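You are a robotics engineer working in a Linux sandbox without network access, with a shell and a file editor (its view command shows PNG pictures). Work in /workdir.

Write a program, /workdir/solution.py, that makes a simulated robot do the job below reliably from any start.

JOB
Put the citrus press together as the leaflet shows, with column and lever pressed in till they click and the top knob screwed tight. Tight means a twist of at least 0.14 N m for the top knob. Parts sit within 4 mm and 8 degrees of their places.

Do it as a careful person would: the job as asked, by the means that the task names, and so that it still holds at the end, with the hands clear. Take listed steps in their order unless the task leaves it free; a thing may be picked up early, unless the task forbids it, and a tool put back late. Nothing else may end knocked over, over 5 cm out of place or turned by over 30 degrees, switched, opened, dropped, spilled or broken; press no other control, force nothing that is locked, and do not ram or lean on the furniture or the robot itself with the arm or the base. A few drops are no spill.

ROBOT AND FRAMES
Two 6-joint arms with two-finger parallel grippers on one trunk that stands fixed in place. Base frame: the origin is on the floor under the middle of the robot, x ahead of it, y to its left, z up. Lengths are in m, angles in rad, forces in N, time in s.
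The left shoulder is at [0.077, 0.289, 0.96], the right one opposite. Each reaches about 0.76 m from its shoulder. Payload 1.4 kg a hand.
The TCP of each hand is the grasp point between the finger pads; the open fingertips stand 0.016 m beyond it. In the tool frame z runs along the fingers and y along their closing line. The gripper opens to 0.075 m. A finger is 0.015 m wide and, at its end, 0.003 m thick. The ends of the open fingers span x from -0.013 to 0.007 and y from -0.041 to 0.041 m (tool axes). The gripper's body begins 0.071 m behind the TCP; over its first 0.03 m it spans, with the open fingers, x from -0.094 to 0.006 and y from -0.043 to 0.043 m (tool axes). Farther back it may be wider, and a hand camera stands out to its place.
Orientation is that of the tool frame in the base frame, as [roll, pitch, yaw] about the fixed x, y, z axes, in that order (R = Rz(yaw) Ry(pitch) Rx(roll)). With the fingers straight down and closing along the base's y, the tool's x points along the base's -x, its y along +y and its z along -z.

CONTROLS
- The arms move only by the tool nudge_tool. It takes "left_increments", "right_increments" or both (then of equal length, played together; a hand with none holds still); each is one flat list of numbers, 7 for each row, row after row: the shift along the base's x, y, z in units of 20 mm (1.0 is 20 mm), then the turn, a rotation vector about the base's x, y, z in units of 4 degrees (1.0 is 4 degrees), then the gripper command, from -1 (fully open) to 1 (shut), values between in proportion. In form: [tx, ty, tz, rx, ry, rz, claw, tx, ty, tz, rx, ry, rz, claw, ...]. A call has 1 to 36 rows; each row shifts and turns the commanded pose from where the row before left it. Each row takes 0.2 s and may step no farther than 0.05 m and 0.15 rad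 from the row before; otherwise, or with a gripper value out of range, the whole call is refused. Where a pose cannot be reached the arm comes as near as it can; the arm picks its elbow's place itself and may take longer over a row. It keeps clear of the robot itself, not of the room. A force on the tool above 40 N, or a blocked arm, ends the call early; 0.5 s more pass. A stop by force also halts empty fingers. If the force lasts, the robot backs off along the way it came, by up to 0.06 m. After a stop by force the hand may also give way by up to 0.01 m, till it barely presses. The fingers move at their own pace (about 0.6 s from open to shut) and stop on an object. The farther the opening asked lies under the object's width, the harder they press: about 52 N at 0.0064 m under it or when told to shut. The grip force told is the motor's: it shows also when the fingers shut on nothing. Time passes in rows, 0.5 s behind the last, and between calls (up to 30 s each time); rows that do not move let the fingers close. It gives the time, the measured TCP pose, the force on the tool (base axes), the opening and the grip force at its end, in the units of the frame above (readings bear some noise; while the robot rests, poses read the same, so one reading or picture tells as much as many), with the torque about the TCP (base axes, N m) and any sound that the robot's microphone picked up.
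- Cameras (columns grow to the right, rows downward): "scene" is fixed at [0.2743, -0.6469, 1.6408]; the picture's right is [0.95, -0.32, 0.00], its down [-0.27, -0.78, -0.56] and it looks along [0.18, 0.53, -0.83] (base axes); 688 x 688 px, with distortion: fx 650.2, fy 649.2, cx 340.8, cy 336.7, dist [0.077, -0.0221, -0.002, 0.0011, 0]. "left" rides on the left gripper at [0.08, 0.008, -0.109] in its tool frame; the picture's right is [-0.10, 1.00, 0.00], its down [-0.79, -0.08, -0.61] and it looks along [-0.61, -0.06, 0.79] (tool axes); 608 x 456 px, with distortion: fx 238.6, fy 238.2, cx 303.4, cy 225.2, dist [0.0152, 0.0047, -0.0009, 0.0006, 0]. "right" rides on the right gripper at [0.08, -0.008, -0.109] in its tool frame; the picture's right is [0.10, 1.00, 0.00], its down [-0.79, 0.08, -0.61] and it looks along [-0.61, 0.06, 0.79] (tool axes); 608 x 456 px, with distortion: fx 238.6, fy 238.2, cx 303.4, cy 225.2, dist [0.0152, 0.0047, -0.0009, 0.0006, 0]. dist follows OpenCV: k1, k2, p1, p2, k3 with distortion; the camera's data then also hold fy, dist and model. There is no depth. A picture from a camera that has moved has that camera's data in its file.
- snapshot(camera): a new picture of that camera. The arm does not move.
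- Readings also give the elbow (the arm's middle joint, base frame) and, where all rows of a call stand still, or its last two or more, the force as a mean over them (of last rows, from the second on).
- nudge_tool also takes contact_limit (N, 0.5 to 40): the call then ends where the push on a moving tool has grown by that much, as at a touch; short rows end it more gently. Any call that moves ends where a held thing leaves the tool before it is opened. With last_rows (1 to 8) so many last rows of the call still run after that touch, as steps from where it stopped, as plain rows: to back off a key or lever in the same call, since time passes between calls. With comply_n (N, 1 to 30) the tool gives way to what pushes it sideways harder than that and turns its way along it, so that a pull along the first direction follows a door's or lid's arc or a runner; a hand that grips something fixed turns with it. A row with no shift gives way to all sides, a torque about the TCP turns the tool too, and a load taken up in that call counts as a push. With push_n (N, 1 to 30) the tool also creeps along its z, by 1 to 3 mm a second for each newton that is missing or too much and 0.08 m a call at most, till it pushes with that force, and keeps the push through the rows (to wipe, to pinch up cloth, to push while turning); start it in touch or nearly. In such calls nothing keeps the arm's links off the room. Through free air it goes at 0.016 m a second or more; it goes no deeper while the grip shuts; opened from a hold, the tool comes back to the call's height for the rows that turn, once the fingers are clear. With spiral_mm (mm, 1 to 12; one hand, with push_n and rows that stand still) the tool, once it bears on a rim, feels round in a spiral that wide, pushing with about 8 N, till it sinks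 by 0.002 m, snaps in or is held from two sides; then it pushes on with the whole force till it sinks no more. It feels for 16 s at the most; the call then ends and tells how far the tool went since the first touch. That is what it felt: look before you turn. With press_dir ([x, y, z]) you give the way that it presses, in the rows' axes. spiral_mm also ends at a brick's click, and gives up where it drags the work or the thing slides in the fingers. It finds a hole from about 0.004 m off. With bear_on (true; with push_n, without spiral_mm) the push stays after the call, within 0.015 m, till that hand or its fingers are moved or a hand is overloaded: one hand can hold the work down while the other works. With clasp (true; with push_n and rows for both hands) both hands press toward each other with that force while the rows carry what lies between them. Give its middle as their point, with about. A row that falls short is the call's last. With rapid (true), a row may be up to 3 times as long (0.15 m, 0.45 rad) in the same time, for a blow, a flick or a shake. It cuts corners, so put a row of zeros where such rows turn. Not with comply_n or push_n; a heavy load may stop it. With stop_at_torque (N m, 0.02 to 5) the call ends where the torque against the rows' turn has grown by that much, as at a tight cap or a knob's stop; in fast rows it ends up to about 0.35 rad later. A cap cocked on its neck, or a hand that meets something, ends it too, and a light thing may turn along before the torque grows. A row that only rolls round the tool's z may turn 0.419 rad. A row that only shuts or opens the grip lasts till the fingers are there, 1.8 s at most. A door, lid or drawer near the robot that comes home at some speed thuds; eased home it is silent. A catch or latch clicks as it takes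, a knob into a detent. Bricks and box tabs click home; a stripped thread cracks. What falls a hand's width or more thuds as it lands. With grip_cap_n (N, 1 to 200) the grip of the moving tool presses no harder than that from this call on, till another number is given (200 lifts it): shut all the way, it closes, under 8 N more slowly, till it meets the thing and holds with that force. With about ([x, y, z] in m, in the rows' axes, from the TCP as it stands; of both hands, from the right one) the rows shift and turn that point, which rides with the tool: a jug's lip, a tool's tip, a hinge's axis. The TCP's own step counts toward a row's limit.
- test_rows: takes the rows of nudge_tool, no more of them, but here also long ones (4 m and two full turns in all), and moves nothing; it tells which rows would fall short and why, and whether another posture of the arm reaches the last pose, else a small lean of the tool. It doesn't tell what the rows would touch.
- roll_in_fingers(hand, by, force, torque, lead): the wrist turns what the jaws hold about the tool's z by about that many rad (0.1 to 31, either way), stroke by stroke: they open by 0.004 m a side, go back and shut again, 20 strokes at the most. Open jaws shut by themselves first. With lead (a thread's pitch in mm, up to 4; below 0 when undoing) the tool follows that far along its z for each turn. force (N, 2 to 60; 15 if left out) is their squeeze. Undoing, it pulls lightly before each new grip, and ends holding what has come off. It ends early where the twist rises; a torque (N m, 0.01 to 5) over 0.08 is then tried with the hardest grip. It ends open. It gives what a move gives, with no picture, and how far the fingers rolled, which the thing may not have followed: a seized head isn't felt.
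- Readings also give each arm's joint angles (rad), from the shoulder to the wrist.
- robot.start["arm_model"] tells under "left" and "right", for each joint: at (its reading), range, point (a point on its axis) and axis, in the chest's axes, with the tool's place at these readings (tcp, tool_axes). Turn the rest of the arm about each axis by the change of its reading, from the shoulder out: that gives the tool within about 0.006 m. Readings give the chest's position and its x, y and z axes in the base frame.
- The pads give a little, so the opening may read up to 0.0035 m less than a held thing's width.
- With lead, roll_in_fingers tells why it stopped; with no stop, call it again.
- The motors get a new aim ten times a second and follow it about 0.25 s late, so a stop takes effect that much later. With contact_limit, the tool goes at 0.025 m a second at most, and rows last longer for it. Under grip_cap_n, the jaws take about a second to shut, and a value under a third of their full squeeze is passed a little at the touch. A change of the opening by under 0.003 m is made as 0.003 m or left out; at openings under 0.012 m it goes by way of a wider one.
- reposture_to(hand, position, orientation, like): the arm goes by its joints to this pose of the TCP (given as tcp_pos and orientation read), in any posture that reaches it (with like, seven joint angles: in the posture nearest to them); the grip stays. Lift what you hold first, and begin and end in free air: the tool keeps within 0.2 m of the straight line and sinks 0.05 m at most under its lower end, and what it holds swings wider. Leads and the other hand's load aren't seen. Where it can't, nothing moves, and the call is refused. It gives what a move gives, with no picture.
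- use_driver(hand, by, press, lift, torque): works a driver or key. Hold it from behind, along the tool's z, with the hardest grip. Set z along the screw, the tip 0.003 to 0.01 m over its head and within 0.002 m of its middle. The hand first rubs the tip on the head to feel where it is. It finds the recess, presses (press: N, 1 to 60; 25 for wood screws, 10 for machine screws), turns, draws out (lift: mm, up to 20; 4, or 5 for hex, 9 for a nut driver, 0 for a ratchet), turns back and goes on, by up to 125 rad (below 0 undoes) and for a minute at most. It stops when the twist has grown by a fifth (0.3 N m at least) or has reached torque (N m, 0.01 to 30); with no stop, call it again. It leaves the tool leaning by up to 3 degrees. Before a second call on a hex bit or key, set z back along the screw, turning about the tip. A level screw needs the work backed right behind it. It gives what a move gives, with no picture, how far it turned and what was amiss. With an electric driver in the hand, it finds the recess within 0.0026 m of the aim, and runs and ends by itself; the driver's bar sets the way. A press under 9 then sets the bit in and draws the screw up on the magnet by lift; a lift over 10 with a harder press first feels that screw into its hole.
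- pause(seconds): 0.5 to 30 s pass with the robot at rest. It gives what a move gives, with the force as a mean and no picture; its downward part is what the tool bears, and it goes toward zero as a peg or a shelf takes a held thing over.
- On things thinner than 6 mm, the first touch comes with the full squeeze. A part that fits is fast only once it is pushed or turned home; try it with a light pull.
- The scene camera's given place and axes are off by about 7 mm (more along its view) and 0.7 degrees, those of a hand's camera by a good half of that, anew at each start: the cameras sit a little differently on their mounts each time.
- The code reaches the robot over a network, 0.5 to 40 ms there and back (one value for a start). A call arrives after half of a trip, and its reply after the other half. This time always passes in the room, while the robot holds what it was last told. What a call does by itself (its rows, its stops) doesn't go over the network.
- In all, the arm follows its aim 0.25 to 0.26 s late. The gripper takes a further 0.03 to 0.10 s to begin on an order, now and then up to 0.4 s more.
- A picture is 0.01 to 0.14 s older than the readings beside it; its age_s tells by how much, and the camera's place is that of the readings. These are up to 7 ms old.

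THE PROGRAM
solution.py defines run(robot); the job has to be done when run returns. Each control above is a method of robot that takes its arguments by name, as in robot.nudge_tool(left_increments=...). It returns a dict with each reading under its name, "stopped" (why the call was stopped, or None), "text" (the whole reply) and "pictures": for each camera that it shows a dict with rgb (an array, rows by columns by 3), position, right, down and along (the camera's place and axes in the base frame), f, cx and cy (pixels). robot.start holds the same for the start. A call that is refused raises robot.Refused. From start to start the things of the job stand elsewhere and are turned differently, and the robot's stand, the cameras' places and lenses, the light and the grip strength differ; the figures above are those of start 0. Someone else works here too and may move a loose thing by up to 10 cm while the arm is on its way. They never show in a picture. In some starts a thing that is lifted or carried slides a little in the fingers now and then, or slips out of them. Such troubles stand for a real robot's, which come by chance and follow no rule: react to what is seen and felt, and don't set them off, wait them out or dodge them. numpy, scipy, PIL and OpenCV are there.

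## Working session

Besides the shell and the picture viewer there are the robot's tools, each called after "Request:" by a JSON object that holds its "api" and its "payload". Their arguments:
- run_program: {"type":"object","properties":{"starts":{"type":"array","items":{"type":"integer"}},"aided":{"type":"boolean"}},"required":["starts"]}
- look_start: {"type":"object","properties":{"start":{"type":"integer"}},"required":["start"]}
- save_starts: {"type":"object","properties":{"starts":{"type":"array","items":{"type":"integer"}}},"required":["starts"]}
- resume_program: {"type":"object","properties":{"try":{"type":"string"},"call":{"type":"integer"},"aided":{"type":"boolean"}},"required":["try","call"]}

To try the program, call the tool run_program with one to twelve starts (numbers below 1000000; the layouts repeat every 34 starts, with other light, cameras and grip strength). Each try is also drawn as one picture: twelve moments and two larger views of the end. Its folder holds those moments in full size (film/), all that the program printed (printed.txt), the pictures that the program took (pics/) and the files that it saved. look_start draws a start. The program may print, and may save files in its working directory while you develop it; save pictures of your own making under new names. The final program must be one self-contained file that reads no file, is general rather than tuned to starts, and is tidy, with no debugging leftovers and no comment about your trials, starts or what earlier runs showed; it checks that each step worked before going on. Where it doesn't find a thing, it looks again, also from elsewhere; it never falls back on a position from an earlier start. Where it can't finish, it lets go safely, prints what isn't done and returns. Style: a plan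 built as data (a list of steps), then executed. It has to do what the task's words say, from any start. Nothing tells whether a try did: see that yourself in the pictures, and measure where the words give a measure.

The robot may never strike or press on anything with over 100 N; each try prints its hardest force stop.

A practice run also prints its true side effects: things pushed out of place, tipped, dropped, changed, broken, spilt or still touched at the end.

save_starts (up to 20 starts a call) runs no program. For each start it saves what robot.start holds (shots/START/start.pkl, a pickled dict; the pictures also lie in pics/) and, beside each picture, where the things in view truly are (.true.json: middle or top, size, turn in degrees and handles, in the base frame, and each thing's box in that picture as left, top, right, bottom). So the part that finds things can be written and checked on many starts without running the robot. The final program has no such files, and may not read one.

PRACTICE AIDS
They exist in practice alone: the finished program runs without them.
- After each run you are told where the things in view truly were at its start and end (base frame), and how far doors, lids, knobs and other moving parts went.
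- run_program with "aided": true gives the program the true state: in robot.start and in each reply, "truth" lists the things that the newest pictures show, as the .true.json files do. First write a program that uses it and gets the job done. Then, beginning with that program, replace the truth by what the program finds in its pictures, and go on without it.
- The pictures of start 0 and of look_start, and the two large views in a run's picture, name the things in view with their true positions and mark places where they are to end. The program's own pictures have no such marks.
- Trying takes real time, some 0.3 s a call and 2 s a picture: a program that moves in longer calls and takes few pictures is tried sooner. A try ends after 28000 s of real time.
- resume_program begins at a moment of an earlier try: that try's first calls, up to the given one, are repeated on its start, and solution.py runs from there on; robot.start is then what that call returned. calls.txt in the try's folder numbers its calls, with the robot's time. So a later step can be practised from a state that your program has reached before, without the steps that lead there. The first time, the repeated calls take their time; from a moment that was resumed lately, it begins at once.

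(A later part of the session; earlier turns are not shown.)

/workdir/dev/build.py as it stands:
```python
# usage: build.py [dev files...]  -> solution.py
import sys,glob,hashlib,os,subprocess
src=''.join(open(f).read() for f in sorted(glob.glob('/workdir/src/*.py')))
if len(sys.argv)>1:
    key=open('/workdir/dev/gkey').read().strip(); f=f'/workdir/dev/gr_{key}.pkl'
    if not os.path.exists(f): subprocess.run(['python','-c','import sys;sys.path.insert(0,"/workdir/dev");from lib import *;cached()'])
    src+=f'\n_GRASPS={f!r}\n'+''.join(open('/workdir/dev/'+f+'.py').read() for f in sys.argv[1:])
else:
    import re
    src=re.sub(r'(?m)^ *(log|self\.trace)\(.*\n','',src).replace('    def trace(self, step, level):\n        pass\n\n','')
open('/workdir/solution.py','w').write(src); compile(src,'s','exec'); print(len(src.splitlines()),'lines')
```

```bash
cd /workdir; cat src/j_hands.py src/h_rig.py
```

```text
# ---------------------------------------------------------------- taking and setting down

class Hands:
    """Takes parts up, looks at them in the fingers and sets them down."""

    def __init__(self, rig):
        self.rig, self.belief = rig, rig.belief
        self.name, self.held, self.origin = None, None, None

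    def reach(self, hand, tool, ignore=()):
        q = self.belief.arms[hand].joints(tool)
        if leeway(q) < 0:
            raise Snag("out of reach")
        self.rig.travel(hand, q, ignore)

    def roomiest(self, hand, tool, width):
        """The opening with which the fingers pass down to a grasp with the most room."""
        room, tools = self.rig.room(hand), np.array([raised(tool, height) for height in np.linspace(0, 0.03, 5)])

        def worth(opening):
            points, radii = gripper_balls(round(opening, 3), True)
            return min(room.to_things(placed(tools, points), radii).min(), 0.008) - 0.03 * opening

        return max((jaw_gap(width, extra) for extra in (0.01, 0.014, 0.018, 0.024)), key=worth)

    def get_ready(self, hand, opening):
        """Get the other arm out of the way, and set the empty fingers to an opening where they meet nothing in doing so."""
        rig, room = self.rig, self.rig.room(hand, alone=True)
        rig.park(other_hand(hand))
        if min(room.clearance(rig.joints(hand), width, True) for width in np.linspace(rig.opening(hand), opening, 4)) < 0.012:
            rig.park(hand)
        rig.jaws(hand, opening, 200)
        if rig.opening(hand) > opening + 0.004:
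            rig.jaws(hand, FULL_OPEN)
            raise Snag("something is between the fingers")

    def make_sure_of(self, name, hand, margin):
        """Look at a part on the way to it; the margin is how many mm and degrees it may have shifted."""
        self.belief.loosen(name, spread_of((margin, margin, 0), (0, 0, margin * (PARTS[name].turns < 9))))
        fit = self.rig.look(hand, [name]).get(name)
        if fit and fit.seen > 30 and fit.support < 0.4 * PARTS[name].crisp:
            raise Snag(f"the {name} is not where it was")

    def pinch(self, name, leg, force):
        """Bring the fingers round a part, looking on the way, and shut them."""
        rig, belief, hand = self.rig, self.belief, leg.hand

        def grasp(height=0.0):
            return belief.arms[hand].drawn_in(raised(askew(belief.pose(name) @ leg.variant @ leg.grasp, leg.skew), height))

        self.get_ready(hand, FULL_OPEN if leg.skew else self.roomiest(hand, grasp(), leg.width))
        self.reach(hand, grasp(PICK_RISE))
        for height, margin, within in ((0.025, 3.0, 0.002), (0.0, 1.0, 0.0015)):
            self.make_sure_of(name, hand, margin)
            ended = rig.slide(hand, grasp(height))
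            if ended:
                raise Snag(ended)
            rig.settle(hand, grasp(height), within, 0.0015 + height / 5, tries=3)
        if gap(rig.tool(hand), grasp())[0] > 0.005:
            raise Snag(f"the fingers do not get round the {name}")
        rig.jaws(hand, 0.0, force)
        if not max(leg.width - 0.005, 0.0005) < rig.opening(hand) < leg.width + (0.025 if leg.skew else 0.003):
            raise Snag(f"the fingers did not close on the {name}")

    def drag(self, name, leg):
        """Slide a thing over the table to the leg's goal."""
        rig, belief, hand = self.rig, self.belief, leg.hand
        self.pinch(name, leg, 200)
        start, lay = rig.tool(hand), belief.pose(name)
        rig.slide(hand, leg.goal @ inv(lay) @ start, 0.006)
        belief.put(name, shift(*(rig.tool(hand) - start)[:2, 3]) @ lay, resting_doubt(name, 6, 5))
        self.free(hand)
        for camera in (hand, "scene"):
            rig.look(camera, [name])

    def shove(self, name, hand, first, last):
        """Push a part over the table with shut fingers, which go from the first tool pose to the last."""
        rig, lay = self.rig, self.belief.pose(name)
        self.get_ready(hand, SHUT)
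        self.reach(hand, raised(first, PICK_RISE))
        self.make_sure_of(name, hand, 3.0)
        first, last = shift(*(self.belief.pose(name) - lay)[:3, 3]) @ [first, last]
        if not rig.slide(hand, first):
            rig.settle(hand, first, 0.002, 0.0015, tries=3)
        if gap(rig.tool(hand), first)[0] < 0.005:
            rig.slide(hand, last, 0.004)
        rig.slide(hand, raised(rig.tool(hand), PICK_RISE))

    def take(self, name, leg, force):
        rig, belief, hand = self.rig, self.belief, leg.hand
        self.pinch(name, leg, force)
        if leg.skew:
            leg = replace(leg, width=max(leg.width, rig.opening(hand)))
            self.see_swing(name, leg)
        self.name, self.held, self.origin = name, leg, belief.pose(name) @ leg.variant
        belief.hand_over(name, hand)
        belief.loosen(name, belief.in_fingers(name, (0.5, 3, 0.5), (3, 1, 3)))
        if not leg.skew:
            square = belief.in_fingers(name, (50, 0.3, 50), (0.7, 50, 0.7))
            belief.pin(name, hand, rig.tool(hand) @ inv(leg.variant @ leg.grasp), square)
        belief.arms[hand].mass, belief.arms[hand].wobble = PARTS[name].mass, 0.5 if leg.width > 0.008 else 5.0
        rig.slide(hand, raised(rig.tool(hand), PICK_RISE))
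        self.look_at_held()

    def see_swing(self, name, leg):
        """See how far a part that was pinched askew has swung into line."""
        view, lies, doubt = self.rig.picture(leg.hand), self.belief.pose(name), resting_doubt(name, 5, 6)
        square = lies @ leg.variant @ leg.grasp
        fits = [Fit(view, PARTS[name].mesh, askew(square, share * leg.skew) @ inv(square) @ lies, doubt) for share in (1, 0.7, 0.35, 0)]
        self.belief.put(name, level(max(fits, key=lambda fit: fit.support)), doubt)
        self.rig.study(view, [name])

    def rename(self, change):
        """The held part has turned out to lie in the fingers otherwise than was thought, by a change in its own frame."""
        self.belief.put(self.name, self.belief.local[self.name] @ change, spread_of(2, 1), self.held.hand)
        self.origin = self.origin @ inv(self.held.variant) @ change @ self.held.variant

    def holds(self):
        return self.held is not None and self.rig.opening(self.held.hand) > max(self.held.width - (0.02 if self.held.skew else 0.007), 0.0005)

    def check_hold(self):
        if not self.holds():
            raise Snag(f"the {self.name} slipped out of the fingers")

    def look_at_held(self, others=()):
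        self.check_hold()
        self.belief.loosen(self.name, self.belief.slid(self.name, 1.5))
        self.rig.look(self.held.hand, [self.name, *others])

    def tool_for(self, goal):
        self.check_hold()
        return goal @ inv(self.belief.local[self.name] @ self.held.variant)

    def set_down(self, goal):
        rig, hand, name, variant = self.rig, self.held.hand, self.name, self.held.variant
        self.reach(hand, self.tool_for(raised(goal, 0.04)))
        self.look_at_held()
        rig.slide(hand, self.tool_for(raised(goal, 0.008)))
        rig.settle(hand, self.tool_for(raised(goal, 0.005)), 0.003, 0.0015, tries=3)
        rig.slide(hand, self.tool_for(raised(goal, -0.005)), 0.004)
        self.let_go()
        self.belief.put(name, goal @ inv(variant), resting_doubt(name, 4, 4))
        self.withdraw(hand)
        rig.look(hand, [name])

    def let_go(self):
        rig, hand = self.rig, self.held.hand
        self.belief.hand_over(self.name, None)
        self.belief.arms[hand].mass = 0.0
        rig.slide(hand, rig.tool(hand))
        rig.jaws(hand, jaw_gap(self.held.width, PICK_GAP), 200)
        self.name, self.held = None, None

    def give_up(self):
        """The held part is gone from the fingers."""
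        self.belief.forget(self.name)
        self.belief.arms[self.held.hand].mass = 0.0
        self.name, self.held = None, None

    def free(self, hand):
        """Open the fingers if they are shut on something, and get them away from whatever is near."""
        rig = self.rig
        if rig.asked[hand] == 0:
            rig.jaws(hand, jaw_gap(rig.opening(hand), PICK_GAP), 200)
        if rig.room(hand, alone=True).clearance(rig.joints(hand), rig.opening(hand)) < 0.015:
            self.withdraw(hand)

    def way_out(self, hand, tool):
        """The tool pose at the end of the freest straight way out of this one, for the open fingers."""
        room, options = self.rig.room(hand), [(-1.0, tool)]
        for back, up, length in itertools.product((0, 1, 3), (0, 1), (0.03, 0.06)):
            if back or up:
                way = unit(up * UP - back * tool[:3, 2])
                tools = np.array([shift(*way * d) @ tool for d in np.linspace(0.004, length, 8)])
                q = room.arm.joints(tools)
                if leeway(q).min() > 0:
                    clear = np.minimum(room.clearance(q, self.rig.opening(hand), True), 0.02)
                    options.append((4 * min(clear.min(), 0.004) + clear[-1] + 0.3 * clear.mean() + 0.01 * length, tools[-1]))
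        return max(options, key=lambda option: option[0])[1]

    def withdraw(self, hand):
        self.rig.slide(hand, self.way_out(hand, self.rig.tool(hand)), 0.015)

    def enter(self, hand, tool, names):
        """Bring the open fingers round the first of the named parts, and look on the way."""
        local = inv(self.belief.pose(names[0])) @ tool
        self.reach(hand, self.way_out(hand, tool))
        self.rig.look(hand, names)
        self.rig.slide(hand, self.belief.pose(names[0]) @ local)

    def watch(self, hand, target, worker, anew):
        """Bring the free hand's camera to where it sees the target past the working arm, and from another side than that arm's
        camera or, when it is to look anew, than before."""
        rig = self.rig
        q, rays, aside = rig.viewpoints(hand, target, (0.17, 0.22, 0.28, 0.36))
        centres, radii = arm_balls(self.belief, worker, rig.opening(worker), loaded=False)
        lines = target + unit(rays)[:, None] * np.linspace(0.025, 0.2, 12)[:, None]
        past = np.minimum(Room.to_balls(lines, 0.0, centres, radii), 0.02)
        known = unit(self.belief.pose((hand if anew else worker) + " camera")[:3, 3] - target)
        score = (60 * past - 6 * np.linalg.norm(rays, axis=1) - (4 if anew else 1.5) * abs(unit(rays) @ known) - 0.4 * aside
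                 - 2 * abs(unit(rays)[:, 2] - 0.3) - 0.1 * np.linalg.norm(q - rig.joints(hand), axis=1))
        return rig.travel_to_best(hand, q, score)


# ---------------------------------------------------------------- moving and looking

PARKED = {"left": np.array([0.35, -0.45, 1.9, 1.4, 0, 0]), "right": np.array([-0.35, -0.45, 1.9, 1.4, 0, 0])}


class Snag(Exception):
    """Something did not go as meant; the step that meets it tries anew."""


def other_hand(hand):
    return HANDS[1 - HANDS.index(hand)]


def eased(count):
    run = np.arange(1, count + 1) / count
    return run * run * (3 - 2 * run)


class Rig:
    """The robot with its belief: moves in the true base frame, and takes pictures into the belief."""

    DRAG = np.array([2.5, 5.0, 2.0, 4.0, 4.5, 3.5]) * 1e-3
    STIFFNESS = np.array([80.0, 80.0, 70.0, 14.0, 12.0, 12.0])

    def __init__(self, robot):
        self.robot, self.belief, self.reply, self.chance = robot, Belief(), robot.start, np.random.default_rng(1)
        self.aim = {hand: self.reading(hand) for hand in HANDS}
        self.asked = {hand: FULL_OPEN for hand in HANDS}
        self.bias = {hand: np.zeros(6) for hand in HANDS}
        self.way = {hand: np.zeros(6) for hand in HANDS}
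        self.adrift = {hand: False for hand in HANDS}
        self.clicks, self.missed = 0, dict.fromkeys(PARTS, 0)
        self.note(robot.start)
        self.wanted = {hand: self.joints(hand) for hand in HANDS}
        for camera in ("scene", *HANDS):
            self.mount(View(camera, robot.start["pictures"][camera]))

    def mount(self, view):
        """Start a camera's pose off; a hand's camera is set right by the fingers that it sees."""
        name, hand = view.camera + " camera", view.camera if view.camera in HANDS else None
        local = nominal_mount(hand) if hand else view.told
        axes = np.kron(np.eye(2), local[:3, :3])
        doubt = spread_of((3, 3, 5.5), 0.35) if hand else spread_of((6, 6, 11), 0.6)
        self.belief.put(name, local, axes @ doubt @ axes.T, hand)
        if hand:
            view.pose, tool = self.belief.pose(name), self.tool(hand)
            fingers, body = gripper_meshes(hand, round(self.opening(hand) / MM))
            slopes, doubt = self.belief.between(hand, name)
            fit = Fit(view, fingers, tool, doubt, [(body, tool)])
            if fit.support > 0.4:
                self.belief.learn(slopes, doubt, fit.twist, fit.left)

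    def reading(self, hand):
        return pose(self.reply[hand + "_tcp_pos"], Rotation.from_euler("xyz", self.reply[hand + "_orientation"]).as_matrix())

    def note(self, reply):
        self.reply = reply
        self.clicks += any(word in str(reply.get("heard")) for word in ("snap", "click"))
        for hand in HANDS:
            swing, lift, _, elbow, pitch, yaw, roll = reply[hand + "_joint angles"]
            side = 1 if hand == "right" else -1
            q = np.array([side * swing, lift, elbow, pitch, side * (np.pi / 2 - yaw), side * roll])
            q += np.linalg.lstsq(jacobian(hand, q), twist_between(forward(hand, q), self.reading(hand)), rcond=0.02)[0]
            self.belief.moved(hand, q)

    def tool(self, hand):
        return self.belief.pose(hand)

    def joints(self, hand):
        return self.belief.arms[hand].q

    def opening(self, hand):
        return self.reply[hand + "_opening"]

    def twisting(self, hand):
        """The torque on the tool about the upright."""
        return self.reply[hand + "_moment"][2]

    def room(self, hand, ignore=(), alone=False):
        other = other_hand(hand)
        return Room(self.belief, hand, ignore, None if alone else arm_balls(self.belief, other, self.opening(other)))

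    def play(self, hand, aims, **options):
        """Send the commanded poses as rows, slower where the arm is stretched; returns why they ended early, or None."""
        rows, last = [], self.aim[hand]
        for aim in aims:
            step, elbows = twist_between(last, aim), np.nan_to_num(backward(hand, np.array([last, aim]))[:, 2], nan=JOINT_LOW[2])
            elbow_pace = np.interp(elbows.mean(), (0.55, STRETCHED, 1.2), (0.025, 0.07, 0.25))
            count = 1 + int(max(np.linalg.norm(step[:3]) / 0.048, np.linalg.norm(step[3:]) / 0.145, np.ptp(elbows) / elbow_pace))
            rows += [[*step[:3] / count / 0.02, *step[3:] / count / (4 * DEG), 1 - 2 * self.asked[hand] / FULL_OPEN]] * count
            last = aim
        for first in range(0, len(rows), 36):
            flat = [float(x) for row in rows[first:first + 36] for x in row]
            self.note(self.robot.nudge_tool(**{hand + "_increments": flat}, **options))
            ended = self.reply["stopped"] or next((str(value) for key, value in self.reply.items() if "out of reach" in key), None)
            if ended:
                self.anchor(hand)
                return ended
        self.aim[hand] = last
        return None

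    def anchor(self, hand):
        """Rows count from the commanded pose, which an early end leaves unknown: name it anew, right where the arm is."""
        arm = self.belief.arms[hand]
        arm.load, self.way[hand], self.bias[hand], self.wanted[hand] = arm.mass, np.zeros(6), np.zeros(6), arm.q
        aim = self.aim_for(hand, arm.q)
        try:
            self.note(self.robot.reposture_to(hand=hand, position=aim[:3, 3].tolist(), like=list(self.reply[hand + "_joint angles"]),
                                              orientation=Rotation.from_matrix(aim[:3, :3]).as_euler("xyz").tolist()))
            self.adrift[hand] = bool(self.reply["stopped"])
        except self.robot.Refused:
            self.adrift[hand] = True
        self.aim[hand] = self.reading(hand) if self.adrift[hand] else aim

    def aim_for(self, hand, q):
        """The pose to command for a posture: ahead of each joint's friction and of the load's sag."""
        weight = holding_torques(hand, q, self.belief.arms[hand].load) - holding_torques(hand, q, 0.0)
        ahead = self.way[hand] * self.DRAG + self.bias[hand] - weight / self.STIFFNESS
        return forward(hand, np.clip(q + ahead, JOINT_LOW - [0, 0, 0.12, 0, 0, 0], JOINT_HIGH))

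    def follow(self, hand, postures, **options):
        """Go through joint postures; returns why that ended early, or None."""
        if leeway(np.array(postures)).min() < -0.12:
            raise Snag("out of reach")
        aims, last = [], self.joints(hand)
        for q in postures:
            self.way[hand] = np.clip(self.way[hand] + (q - last) / 0.002, -1, 1)
            aims.append(self.aim_for(hand, q))
            self.wanted[hand] = last = q
        return self.play(hand, aims, **options)

    def travel(self, hand, goal, ignore=()):
        """Go to a joint posture by a free way."""
        if self.adrift[hand]:
            self.anchor(hand)
        path = self.room(hand, ignore).route(self.joints(hand), goal, self.opening(hand), self.chance)
        if path is None:
            raise Snag("no free way")
        postures = []
        for a, b in zip(path, path[1:]):
            tools = forward(hand, np.linspace(a, b, 9))
            length, turn = np.sum([gap(A, B) for A, B in zip(tools, tools[1:])], 0)
            count = 2 + int(max(length / 0.03, turn / 0.095, abs(b - a).max() / 0.12))
            postures += [a + (b - a) * u for u in eased(count)] + [b]
        ended = self.follow(hand, postures)
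        if ended:
            raise Snag(ended)
        if goal[2] < STRETCHED:
            self.come_to_rest()

    def come_to_rest(self):
        self.note(self.robot.pause(seconds=2.5))

    def travel_to_best(self, hand, postures, scores):
        """Go to the best of the postures that can be got to; tells whether one could."""
        for q in postures[np.argsort(-scores)[:3]]:
            try:
                self.travel(hand, q)
                return True
            except Snag:
                continue
        return False

    def park(self, hand):
        if abs(self.joints(hand) - PARKED[hand]).max() > 0.1:
            self.travel(hand, PARKED[hand])

    def slide(self, hand, goal, step=0.012, **options):
        """Go to a tool pose in a straight line; returns why it ended early, or None."""
        arm = self.belief.arms[hand]
        start, arm.load = self.tool(hand), arm.mass
        twist = twist_between(start, goal)
        count = 1 + int(max(np.linalg.norm(twist[:3]) / step, np.linalg.norm(twist[3:]) / 0.06))
        tools = np.array([nudged(start, twist * u) for u in eased(count)])
        return self.follow(hand, arm.joints(tools), **options)

    def settle(self, hand, goal, sideways=0.001, upward=0.0018, point=(0, 0, 0), tries=5):
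        """Correct in free air till a point of the tool frame is where the goal puts it; tells whether it got there."""
        wanted = self.belief.arms[hand].joints(goal)
        for attempt in range(tries + 1):
            miss = carry(goal, point) - carry(self.tool(hand), point)
            if np.linalg.norm(miss[:2]) < sideways and abs(miss[2]) < upward and gap(self.tool(hand), goal)[1] < 0.8 * DEG:
                return True
            if attempt < tries:
                self.trim(hand, 0.5 * twist_between(forward(hand, self.joints(hand)), forward(hand, self.wanted[hand])))
                if self.follow(hand, [wanted]):
                    break
        return False

    def trim(self, hand, twist):
        """Aim ahead by a twist of the tool, but for what of it would only stretch a straight arm."""
        weights = np.array([1, 1, 1, 0.3, 0.3, 0.3])
        slopes = weights[:, None] * jacobian(hand, self.joints(hand))
        bias = self.bias[hand] + np.linalg.solve(slopes.T @ slopes + 0.025 ** 2 * np.eye(6), slopes.T @ (weights * twist))
        self.bias[hand] = bias / max(1, abs(bias).max() / 0.04)

    def strain(self, hand, q):
        """How far the most strained joint gives for each newton that the tool presses down with."""
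        return (abs(holding_torques(hand, q, 1 / 9.81) - holding_torques(hand, q, 0.0)) / self.STIFFNESS).max(-1)

    def press(self, hand, goal, force, stir=0.0, rows=2):
        """Stay at the goal and bear down by straining the joints, while circling in ever wider and then narrower rounds."""
        arm, run = self.belief.arms[hand], np.arange(1, rows + 1)
        radii = stir * abs(np.sin(np.pi * run / rows)) ** 0.7
        tools = np.array([shift(r * np.cos(k), r * np.sin(k)) @ goal for k, r in zip(run, radii)])
        arm.load = arm.mass - force / 9.81
        return self.follow(hand, arm.joints(tools))

    def jab(self, hand, goal, force):
        """One short push down on the spot; a lasting strain of that size would count as a blocked arm."""
        arm, aims = self.belief.arms[hand], []
        for share in (0.5, 1, 0.5, 0):
            arm.load = arm.mass - share * force / 9.81
            aims.append(self.aim_for(hand, arm.joints(goal)))
        return self.play(hand, aims)

    def jaws(self, hand, opening, force=None):
        self.asked[hand] = opening
        self.play(hand, [self.aim[hand]], **({"grip_cap_n": force} if force else {}))

    def picture(self, camera):
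        view = View(camera, self.robot.snapshot(camera=camera)["pictures"][camera])
        view.posture = self.joints(camera) if camera in HANDS else None
        self.mask(view)
        return view

    def mask(self, view):
        view.pose = self.belief.pose(view.camera + " camera")
        pieces, centres, radii = [(TRUNK, np.eye(4))] if view.camera == "scene" else [], [], []
        for hand, arm in self.belief.arms.items():
            pieces += [(mesh, self.tool(hand)) for mesh in gripper_meshes(hand, round(self.opening(hand) / MM))]
            links, sizes = link_balls(hand, arm.q + arm.bent(arm.q))
            centres += list(links)
            radii += list(sizes * 1.1)
            if hand != view.camera:
                centres += list(carry(self.tool(hand), [(x, 0, -0.123) for x in np.linspace(0.089, 0, 9)]))
                radii += [0.021] + [0.011] * 8
        view.block(pieces, (centres, radii))

    def study(self, view, first=(), only=None):
        """Learn from each part that the picture should show, the surest first; returns the fits by name."""
        belief, camera, worth = self.belief, view.camera + " camera", {}
        for name in belief.parts() if only is None else only:
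            points = carry(belief.pose(name), PARTS[name].hull)
            size = view.shows(points).sum() * (view.focal[0] * 0.008 / max(view.depth(points.mean(0)), 0.05)) ** 2
            if size > 500 or (name in first and size > 0):
                worth[name] = size / (np.trace(belief.between(name, camera)[1][:3, :3]) + 0.002 ** 2)
        fits = {name: belief.sight(view, name) for name in sorted(worth, key=worth.get, reverse=True)}
        for name, fit in fits.items():
            self.missed[name] = 0 if fit.support > 0.6 * PARTS[name].crisp else self.missed[name] + (fit.seen > 40 and not fit.good)
        return fits

    def look(self, camera, first=()):
        """Study a new picture, and a later one if nothing in it is as expected."""
        fits = self.study(self.picture(camera), first)
        if any(fit.seen > 30 for fit in fits.values()) and not any(fit.good for fit in fits.values()):
            self.come_to_rest()
            fits = self.study(self.picture(camera), first)
        return fits

    def viewpoints(self, hand, target, distances):
        """Free postures from which the hand's camera sees the target, with the unit rays from the target to the camera."""
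        room, mount = self.room(hand), self.belief.local[hand + " camera"]
        ahead = np.arctan2(*(target - SHOULDER[hand])[1::-1])
        turn, tilt, distance, aside = np.array(list(itertools.product(
            np.arange(-100, 101, 12.5) * DEG, np.arange(-10, 91, 10) * DEG, distances, (-0.5, 0, 0.5)))).T
        tools = np.tile(np.eye(4), (len(turn), 1, 1))
        tools[:, :3, :3] = aimed(ahead + turn, tilt)
        local = carry(mount, unit(np.c_[aside, 0 * aside - 0.42, 0 * aside + 1]) * distance[:, None])
        tools[:, :3, 3] = target - np.einsum("nij,nj->ni", tools[:, :3, :3], local)
        q = room.arm.joints(tools)
        able = leeway(q) > 0.1
        able[able] = room.clearance(q[able], self.opening(hand)) > 0.028
        rays = placed(tools[able], mount[None, :3, 3])[:, 0] - target
        return q[able], rays, abs(aside[able])
```

```bash
cd /workdir; python dev/build.py hook; echo "054_start547 615 661" > dev/cp; echo knob > dev/stop; ls runs | tail -20; cat dev/sm dev/lg
```

```text
2814 lines
046_start63
047_start49
047_start83
048_start1001
048_start1002
048_start1003
048_start1004
048_start1005
048_start1006
048_start1007
048_start1008
049_start1001
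050_start1001
051_start1001
052_start1007
053_start1001
054_start540
054_start547
054_start553
054_start561
#!/bin/bash
# sm RUNNUMBER : snags of each start
for d in /workdir/runs/$1_start*; do echo "== $(basename $d) $(grep -E 'END' $d/log.txt | tr -s ' ')"; grep -E "SNAG|DROPPED|STOPPED|Traceback|doubted|REPLY.*(stopped|thud|crack)" $d/log.txt | tr -s ' ' | cut -c1-130; done
#!/bin/bash
# lg run [from-pattern] [n]: log without the long look lines
sed -n "/${2:-.}/,\$p" /workdir/runs/$1*/log.txt | sed -E 's/  +/ /g; s/cpu [0-9.]+ //' | awk '/ look /{print substr($0,1,'${W:-0}'); next} {print substr($0,1,170)}' | grep -v '^$' | head -${3:-90}
```

Request:
{"api": "resume_program", "payload": {"try": "054_start547", "call": 660}}

```text
start 547: the program ran to its end; ended at 1676 s after 205 calls; force stops 0; side effects: none; picture: runs/055_start547/film.png
truly, at the start (base frame, m): press base middle [0.432, -0.039, 0.762], turned -79.0 degrees; juice cup middle [0.432, -0.217, 0.766], turned 128.0 degrees; square spacer middle [0.46, 0.1, 0.76], turned -71.0 degrees; ring arm middle [0.384, 0.249, 0.753], turned 176.0 degrees; juice funnel middle [0.257, -0.044, 0.761], turned 10.0 degrees; strainer cone middle [0.542, -0.185, 0.76], turned 159.0 degrees; return spring middle [0.619, 0.085, 0.764], turned 47.0 degrees; press head middle [0.413, -0.349, 0.762], turned 12.0 degrees; rubber buffer middle [0.537, 0.166, 0.748], turned -112.0 degrees; square column middle [0.272, 0.222, 0.75], turned 104.0 degrees; top knob middle [0.249, -0.24, 0.752], turned 52.0 degrees; press lever middle [0.539, -0.325, 0.751], turned -166.0 degrees
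truly, at the end (base frame, m): press base middle [0.432, -0.039, 0.762], turned -79.0 degrees; juice cup middle [0.407, -0.043, 0.784], turned 163.0 degrees; square spacer middle [0.486, -0.028, 0.805], turned 101.0 degrees; ring arm middle [0.436, -0.038, 0.837], turned -79.0 degrees; juice funnel middle [0.407, -0.042, 0.837], turned 156.0 degrees; strainer cone middle [0.407, -0.042, 0.866], turned 170.0 degrees; return spring middle [0.486, -0.028, 0.877], turned -174.0 degrees; press head middle [0.441, -0.044, 0.922], turned -79.0 degrees; rubber buffer middle [0.486, -0.028, 0.954], turned 101.0 degrees; square column middle [0.486, -0.028, 0.866], turned -79.0 degrees; top knob middle [0.486, -0.028, 0.974], turned 85.0 degrees; press lever middle [0.539, -0.325, 0.751], turned -166.0 degrees
```

```bash
cd /workdir; dev/sm 055; W=0 dev/lg 055 . 60
```

```text
== 055_start547 1676.2 END cpu 58 wall 1855 calls 866 MB 200
1198.2 ===== knob
1198.2 search done calls 0
1198.2 by_table knob right cost 4.3 calls 0
1198.2 best knob right skew 0 cost 4.3 final False w 36 at [ 0. -4. 1.] pick (-2, -34) place (-10, 55) [ 446.2 -362. ] calls 0
1212.4 settle True [-1. -0.7 0.3 0. -0. 0.1] bias [0. 0. 0. 0. 0. 0.] calls 0
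1213.8 settle True [-0.2 -0.4 0.1 -0.1 0.1 0.2] bias [0. 0. 0. 0. 0. 0.] calls 0
1216.8 take knob opening 35.2 inhand [ 0.1 -0.1 1. 2.1 -0.3 -0. ] F [ 0.5 -0.2 -2.9] dz 2.4 calls 9
1234.6 settle True [-1.1 0.8 -0.6 0. 0.3 0.1] bias [ 0.5 -1.7 -1.7 0.3 -0.9 0.3] calls 1
1238.9 by_table knob right cost 4.3 calls 0
1238.9 best knob right skew 0 cost 4.3 final False w 36 at [-0. 4. 1.] pick (42, -34) place (-10, 55) [ 446.2 -362. ] calls 0
1251.1 settle True [-0.7 0.5 0.3 0.2 -0.2 -0.1] bias [ 0.5 -1.7 -1.7 0.3 -0.9 0.3] calls 0
1252.4 settle True [ 0.4 -0.3 -0.1 -0. 0. 0.3] bias [ 0.5 -1.7 -1.7 0.3 -0.9 0.3] calls 0
1255.4 take knob opening 34.1 inhand [-0. 0.5 0.4 -1.2 0.2 -0. ] F [-0.6 0. -1.6] dz 2.0 calls 9
1255.4 by_table knob right cost 3.6 calls 0
1255.4 best knob right skew 0 cost 3.6 final False w 36 at [-0. 4.5 1.4] pick (42, -34) place (-10, 56) [ 446.2 -362. ] calls 0
1278.6 settle True [ 0.8 0.8 0.7 0.1 -0.1 -0. ] bias [ 1.9 -1.9 -0.4 0.5 0.4 0. ] calls 1
1282.9 best knob right skew 0 cost 0.8 final True w 36 at [ 0. -12. 17.] pick (-11, 0) place (41, 90) [492.5 -23.6] calls 0
1291.2 settle True [ 1.4 1.3 2.8 0. -0.5 0.2] bias [ 1.9 -1.9 -0.4 0.5 0.4 0. ] calls 0
1293.3 settle True [ 0.3 -0.4 -0.2 -0.1 -0. 0.1] bias [-0.5 0.2 0.5 1. 0.4 0.1] calls 1
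1296.3 take knob opening 34.1 inhand [ 0.1 -0.1 -0.6 0.7 -0.1 -0.2] F [ 0.1 0.4 -1.5] dz 5.6 calls 10
1296.3 best knob right skew 0 cost 0.1 final True w 36 at [ 0.1 -12.1 16.4] pick (-10, -1) place (41, 91) [492.5 -23.6] calls 0
1308.5 watch True [-164.8 131.9 58.5] calls 1
1311.1 settle True [ 0.4 0.2 -0.2 0. 0. 0.1] bias [ 1.7 -1. 4.4 -0.2 -2. 1.3] calls 3
1312.1 z 11 off [ 0.6 0.2 14. 0.2 -0.3 0.1] F [ 0. -0.9 2.3] push 0
1313.0 z 10 off [-0.5 0. 12.3 0.1 -0.1 -0.2] F [3.1 0.8 1.3] push 2
1314.0 z 10 off [ 0.6 -1.3 8.8 -0.2 0.1 -0.3] F [1.9 3.1 5. ] push 3
1314.9 z 0 off [ 0.3 -0.2 9.4 -0.1 -0.3 -0.2] F [1.9 1.8 4.6] push 4
1318.8 z 0 off [ 0.3 0.2 7.8 0.3 -0.5 -6.2] F 
1318.8 sweep ('right', (-90, 50), array([-0., 8., 21.]), 188, 60) cpu 1.9
1333.9 settle True [-0. 1.4 0.7 0. -0.1 0. ] bias [ 0.6 -2.3 5.9 -4.9 -2.9 0. ] calls 1
1333.9 to go 38.3541775533062
1421.9 settle True [-0.7 1.1 -1.1 -0. 0.2 -0.4] bias [ 0.6 -2.3 5.9 -4.9 -2.9 0. ] calls 0
1421.9 to go 26.848002907700856
1509.7 settle True [-0.2 1.1 0.3 -0.2 -0. -0.1] bias [ 0.6 -2.3 5.9 -4.9 -2.9 0. ] calls 0
1509.7 to go 14.937822027591883
1596.1 settle True [ 0.1 1.4 0.2 -0.3 -0.1 -0.1] bias [ 0.6 -2.3 5.9 -4.9 -2.9 0. ] calls 0
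1596.1 to go 3.2771515328933125
1625.4 tight False 0.05 0.08 41.20000000000001
1662.0 settle True [-0.4 1.1 0.2 -0.4 0.2 -0.2] bias [ 0.6 -2.3 5.9 -4.9 -2.9 0. ] calls 0
1662.0 to go -1.268603344123346
1667.5 tight True 0.05 0.44 4.000000000000005
1671.3 DONE knob off [-0.3 -0.1 -0.3 -0.8 0.4 -5.9]
1672.4 CHECKPOINT fit knob 865
1676.2 END wall 1855 calls 866 MB 200
```

```bash
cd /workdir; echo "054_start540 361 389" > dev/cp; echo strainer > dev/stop
```

```text
(no output)
```

Request:
{"api": "resume_program", "payload": {"try": "054_start540", "call": 388}}

```text
start 540: the program ran to its end; ended at 869 s after 71 calls; force stops 0; side effects: none; picture: runs/056_start540/film.png
truly, at the start (base frame, m): press base middle [0.455, -0.196, 0.762], turned -166.0 degrees; juice cup middle [0.291, -0.458, 0.766], turned 100.0 degrees; square spacer middle [0.372, 0.263, 0.76], turned -65.0 degrees; ring arm middle [0.289, -0.075, 0.753], turned -10.0 degrees; juice funnel middle [0.262, -0.223, 0.761], turned 105.0 degrees; strainer cone middle [0.288, -0.349, 0.76], turned 2.0 degrees; return spring middle [0.399, 0.164, 0.764], turned 93.0 degrees; press head middle [0.395, -0.45, 0.762], turned -1.0 degrees; rubber buffer middle [0.452, 0.054, 0.748], turned -63.0 degrees; square column middle [0.263, 0.141, 0.75], turned 76.0 degrees; top knob middle [0.532, -0.034, 0.752], turned 150.0 degrees; press lever middle [0.521, -0.401, 0.751], turned -157.0 degrees
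truly, at the end (base frame, m): press base middle [0.455, -0.196, 0.762], turned -166.0 degrees; juice cup middle [0.449, -0.173, 0.784], turned 151.0 degrees; square spacer middle [0.469, -0.25, 0.805], turned 104.0 degrees; ring arm middle [0.457, -0.2, 0.837], turned -167.0 degrees; juice funnel middle [0.45, -0.171, 0.836], turned 120.0 degrees; strainer cone middle [0.451, -0.171, 0.865], turned -32.0 degrees; return spring middle [0.399, 0.164, 0.764], turned 93.0 degrees; press head middle [0.396, -0.449, 0.762], turned -1.0 degrees; rubber buffer middle [0.452, 0.054, 0.748], turned -63.0 degrees; square column middle [0.469, -0.249, 0.866], turned -77.0 degrees; top knob middle [0.532, -0.034, 0.752], turned 150.0 degrees; press lever middle [0.521, -0.401, 0.751], turned -157.0 degrees
strainer: the strainer is not where it was
```

```bash
cd /workdir; W=100 dev/lg 056 . 80;  echo "054_start553 192 294" > dev/cp; echo cup > dev/stop
```

```text
 701.8 ===== strainer
 701.8 look 392 scene lea:0.84/0.3 bas:0.76/0.1 hea:0.62/0.2 rin:0.80/0.1 str:0.68/0.3 cup:0.65/0.1 
 701.8 search done calls 0
 701.8 by_table strainer right cost 4.0 calls 0
 701.8 best strainer right skew 0 cost 4.0 final False w 49 at [-0. 12. 12.] pick (112, -39) place (12, 51) [365.1 -17.1] calls 0
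 725.8 look 396 right bas:0.65/1.4 hea:0.55/1.5 rin:0.72/1.1 cup:0.61/0.7 spa:0.73/0.8 lev:0.60/0.6 
 727.4 settle True [-0.1 0.2 0. -0.2 0.1 0.2] bias [0. 0. 0. 0. 0. 0.] calls 0
 727.4 look 398 right bas:0.55/1.6 hea:0.57/2.1 cup:0.58/1.2 spa:0.76/0.8 str:0.72/0.7 lev:0.51/1.1 
 728.8 settle True [-0.6 -0. 0.2 -0.1 0.1 -0.1] bias [0. 0. 0. 0. 0. 0.] calls 0
 732.4 look 402 right bas:0.63/0.8 hea:0.55/1.2 rin:0.73/0.8 cup:0.62/0.6 spa:0.79/0.4 str:0.68/1.1 
 732.4 take strainer opening 48.2 inhand [-0. -1.4 -0.7 -1.8 0.4 -0.1] F [-0.4 0.7 -2.3] dz 3.0 calls 10
 732.4 by_table strainer right cost 2.7 calls 0
 732.4 best strainer right skew 0 cost 2.7 final False w 49 at [-0. 10.6 11.3] pick (112, -39) place (12, 53) [365.1 -17.1] calls 0
 751.5 look 404 right lea:0.78/1.5 bas:0.73/1.4 rin:0.76/0.4 fun:0.82/0.3 cup:0.77/1.0 str:0.72/0.3 
 753.9 settle True [ 0.2 -0.3 -0.3 -0.2 0.1 -0.2] bias [-0.5 0.7 2.3 -6.2 1.8 -0. ] calls 1
 758.2 look 411 right lea:0.83/1.8 bas:0.74/0.5 rin:0.77/0.8 fun:0.73/0.8 cup:0.82/0.8 col:0.64/1.0 
 758.2 best strainer left skew 0 cost 1.7 final True w 49 at [ 0. -6. 22.] pick (-21, 1) place (-61, 45) [ 447.3 -172.9] calls 0
 773.0 look 415 left lea:0.97/0.4 bas:0.78/1.5 hea:0.66/0.8 rin:0.67/0.2 col:0.65/0.2 spr:0.60/0.5 b
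 773.0 SNAG the strainer is not where it was
 802.7 admit strainer [360.7 -13.4 761. ] up [0. 0. 1.] calls 0
 802.7 search done calls 0
 802.7 look 427 scene lea:0.79/0.4 bas:0.77/0.1 hea:0.63/0.1 rin:0.74/0.1 fun:0.69/0.1 col:0.61/0.2 
 802.7 best strainer left skew 0 cost 2.3 final True w 49 at [-0. 8. 24.] pick (-44, 50) place (-61, 50) [ 447.2 -172.9] calls 0
 823.2 look 431 left lea:0.90/1.0 bas:0.64/0.7 buf:0.83/1.6 str:0.64/0.5 hea:0.66/0.5 cup:0.74/0.2 f
 824.8 settle True [ 0.5 -0.7 0.6 0.3 0.1 0. ] bias [0. 0. 0. 0. 0. 0.] calls 0
 824.8 look 433 left lea:0.83/2.7 bas:0.64/0.8 str:0.61/0.9 hea:0.69/0.7 buf:0.69/2.1 rin:0.63/0.7 f
 826.3 settle True [-0.2 0.5 -0.1 -0. -0.1 0. ] bias [0. 0. 0. 0. 0. 0.] calls 0
 829.5 look 437 left lea:0.87/2.0 bas:0.52/1.5 str:0.64/0.5 buf:0.81/1.3 hea:0.68/0.7 fun:0.52/0.2 k
 829.5 take strainer opening 46.6 inhand [ 0. -0.1 -0.4 0.2 0.3 0.1] F [ 0.6 -0.6 -2.4] dz 7.1 calls 10
 829.5 best strainer left skew 0 cost 0.9 final True w 49 at [ 0. 7.9 23.6] pick (-45, 49) place (-60, 50) [ 447.2 -172.9] calls 0
 834.1 look 439 left lea:0.86/1.5 bas:0.87/0.7 rin:0.76/0.8 fun:0.72/0.9 cup!:0.28/0.4 str:0.60/0.1 
 835.5 look 441 left lea:0.89/1.1 bas:0.70/0.9 rin:0.77/0.9 fun:0.65/1.4 cup:0.47/0.6 hea:0.62/0.1 c
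 839.6 watch True [-228. -143.3 75.4] calls 1
 839.6 look 443 right lea:0.84/1.4 bas:0.61/1.1 rin:0.71/0.8 fun:0.68/0.6 col:0.80/0.2 cup:0.68/0.7 
 840.8 settle True [-0.2 0.1 -0.7 0.3 0.2 0. ] bias [ 0.3 0. 3.6 -3.3 -0.1 -0.7] calls 1
 841.7 z 11 off [ 0.4 -0.4 13.5 -0. -0. 0.1] F [ 1. -1.1 0.5] push 0
 842.7 z 6 off [-0.1 -1.3 12.6 -0.1 -0. -0. ] F [-5.2 4.3 2. ] push 2
 843.6 z 6 off [ 0.7 -1.2 13.1 -0.6 -0.2 -0.1] F [ 0.9 -0.8 3.5] push 3
 845.4 z 6 off [ 0.1 -1.5 13. -0.8 -0.1 -0. ] F [-1.3 1.2 1. ] push 3
 847.6 z 6 off [-1. -0. 13.5 -0.7 0. 0.1] F [ 3.7 -3.5 1.2] push 3
 850.1 z 6 off [-1.4 -0.1 12.4 -0.7 0.3 0.1] F [ 1.3 -1.2 4.3] push 4
 853.9 z 6 off [-1.7 4.6 0.7 0.7 0.9 0.3] F [-4.7 3.8 3.5] push 4
 854.8 z 0 off [0.5 4.4 0.2 0.3 0.5 0.3] F [-4.5 2.2 4.9] push 4
 857.9 look 456 right lea:0.80/1.1 bas:0.61/0.5 rin:0.75/0.2 fun:0.64/1.1 col:0.77/0.6 cup:0.71/0.3 
 857.9 look 457 left lea:0.89/1.7 bas:0.90/1.2 rin:0.71/2.2 fun:0.44/1.8 str:0.73/1.0 col:0.54/0.5 h
 857.9 z 0 off [-0.2 2.2 -0.2 -1.9 -0.4 -0.4] F 
 857.9 DONE strainer off [-0.2 2.2 -0.2 -1.8 -0.4 -0.4]
 859.8 CHECKPOINT fit strainer 458
 868.8 END wall 760 calls 460 MB 344
```

Request:
{"api": "resume_program", "payload": {"try": "054_start553", "call": 293}}

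```text
start 553: the program ran to its end; ended at 3682 s after 1047 calls; force stops 0; side effects: none; picture: runs/057_start553/film.png
truly, at the start (base frame, m): press base middle [0.463, -0.044, 0.762], turned -85.0 degrees; juice cup middle [0.636, -0.177, 0.766], turned 80.0 degrees; square spacer middle [0.541, 0.116, 0.76], turned 25.0 degrees; ring arm middle [0.528, 0.293, 0.753], turned -113.0 degrees; juice funnel middle [0.379, -0.179, 0.761], turned -98.0 degrees; strainer cone middle [0.371, -0.295, 0.76], turned -177.0 degrees; return spring middle [0.645, 0.035, 0.764], turned -156.0 degrees; press head middle [0.486, -0.334, 0.762], turned 0.0 degrees; rubber buffer middle [0.707, 0.266, 0.748], turned 99.0 degrees; square column middle [0.351, 0.224, 0.75], turned 75.0 degrees; top knob middle [0.539, -0.183, 0.752], turned -144.0 degrees; press lever middle [0.561, -0.328, 0.751], turned 177.0 degrees
truly, at the end (base frame, m): press base middle [0.463, -0.045, 0.762], turned -85.0 degrees; juice cup middle [0.439, -0.045, 0.784], turned -104.0 degrees; square spacer middle [0.541, 0.116, 0.76], turned 25.0 degrees; ring arm middle [0.528, 0.293, 0.753], turned -113.0 degrees; juice funnel middle [0.379, -0.179, 0.761], turned -98.0 degrees; strainer cone middle [0.371, -0.295, 0.76], turned -177.0 degrees; return spring middle [0.645, 0.035, 0.764], turned -156.0 degrees; press head middle [0.486, -0.334, 0.762], turned 0.0 degrees; rubber buffer middle [0.707, 0.267, 0.748], turned 98.0 degrees; square column middle [0.518, -0.04, 0.866], turned 4.0 degrees; top knob middle [0.539, -0.183, 0.752], turned -144.0 degrees; press lever middle [0.561, -0.328, 0.751], turned 177.0 degrees
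cup: the cup is not where it was
cup: not found: cup
cup: not found: cup
cup: not found: cup
cup: not found: cup
cup: not found: cup
cup: not found: cup
cup: not found: cup
cup: the cup is not where it was
cup: no grasp brings the cup to its seat
```

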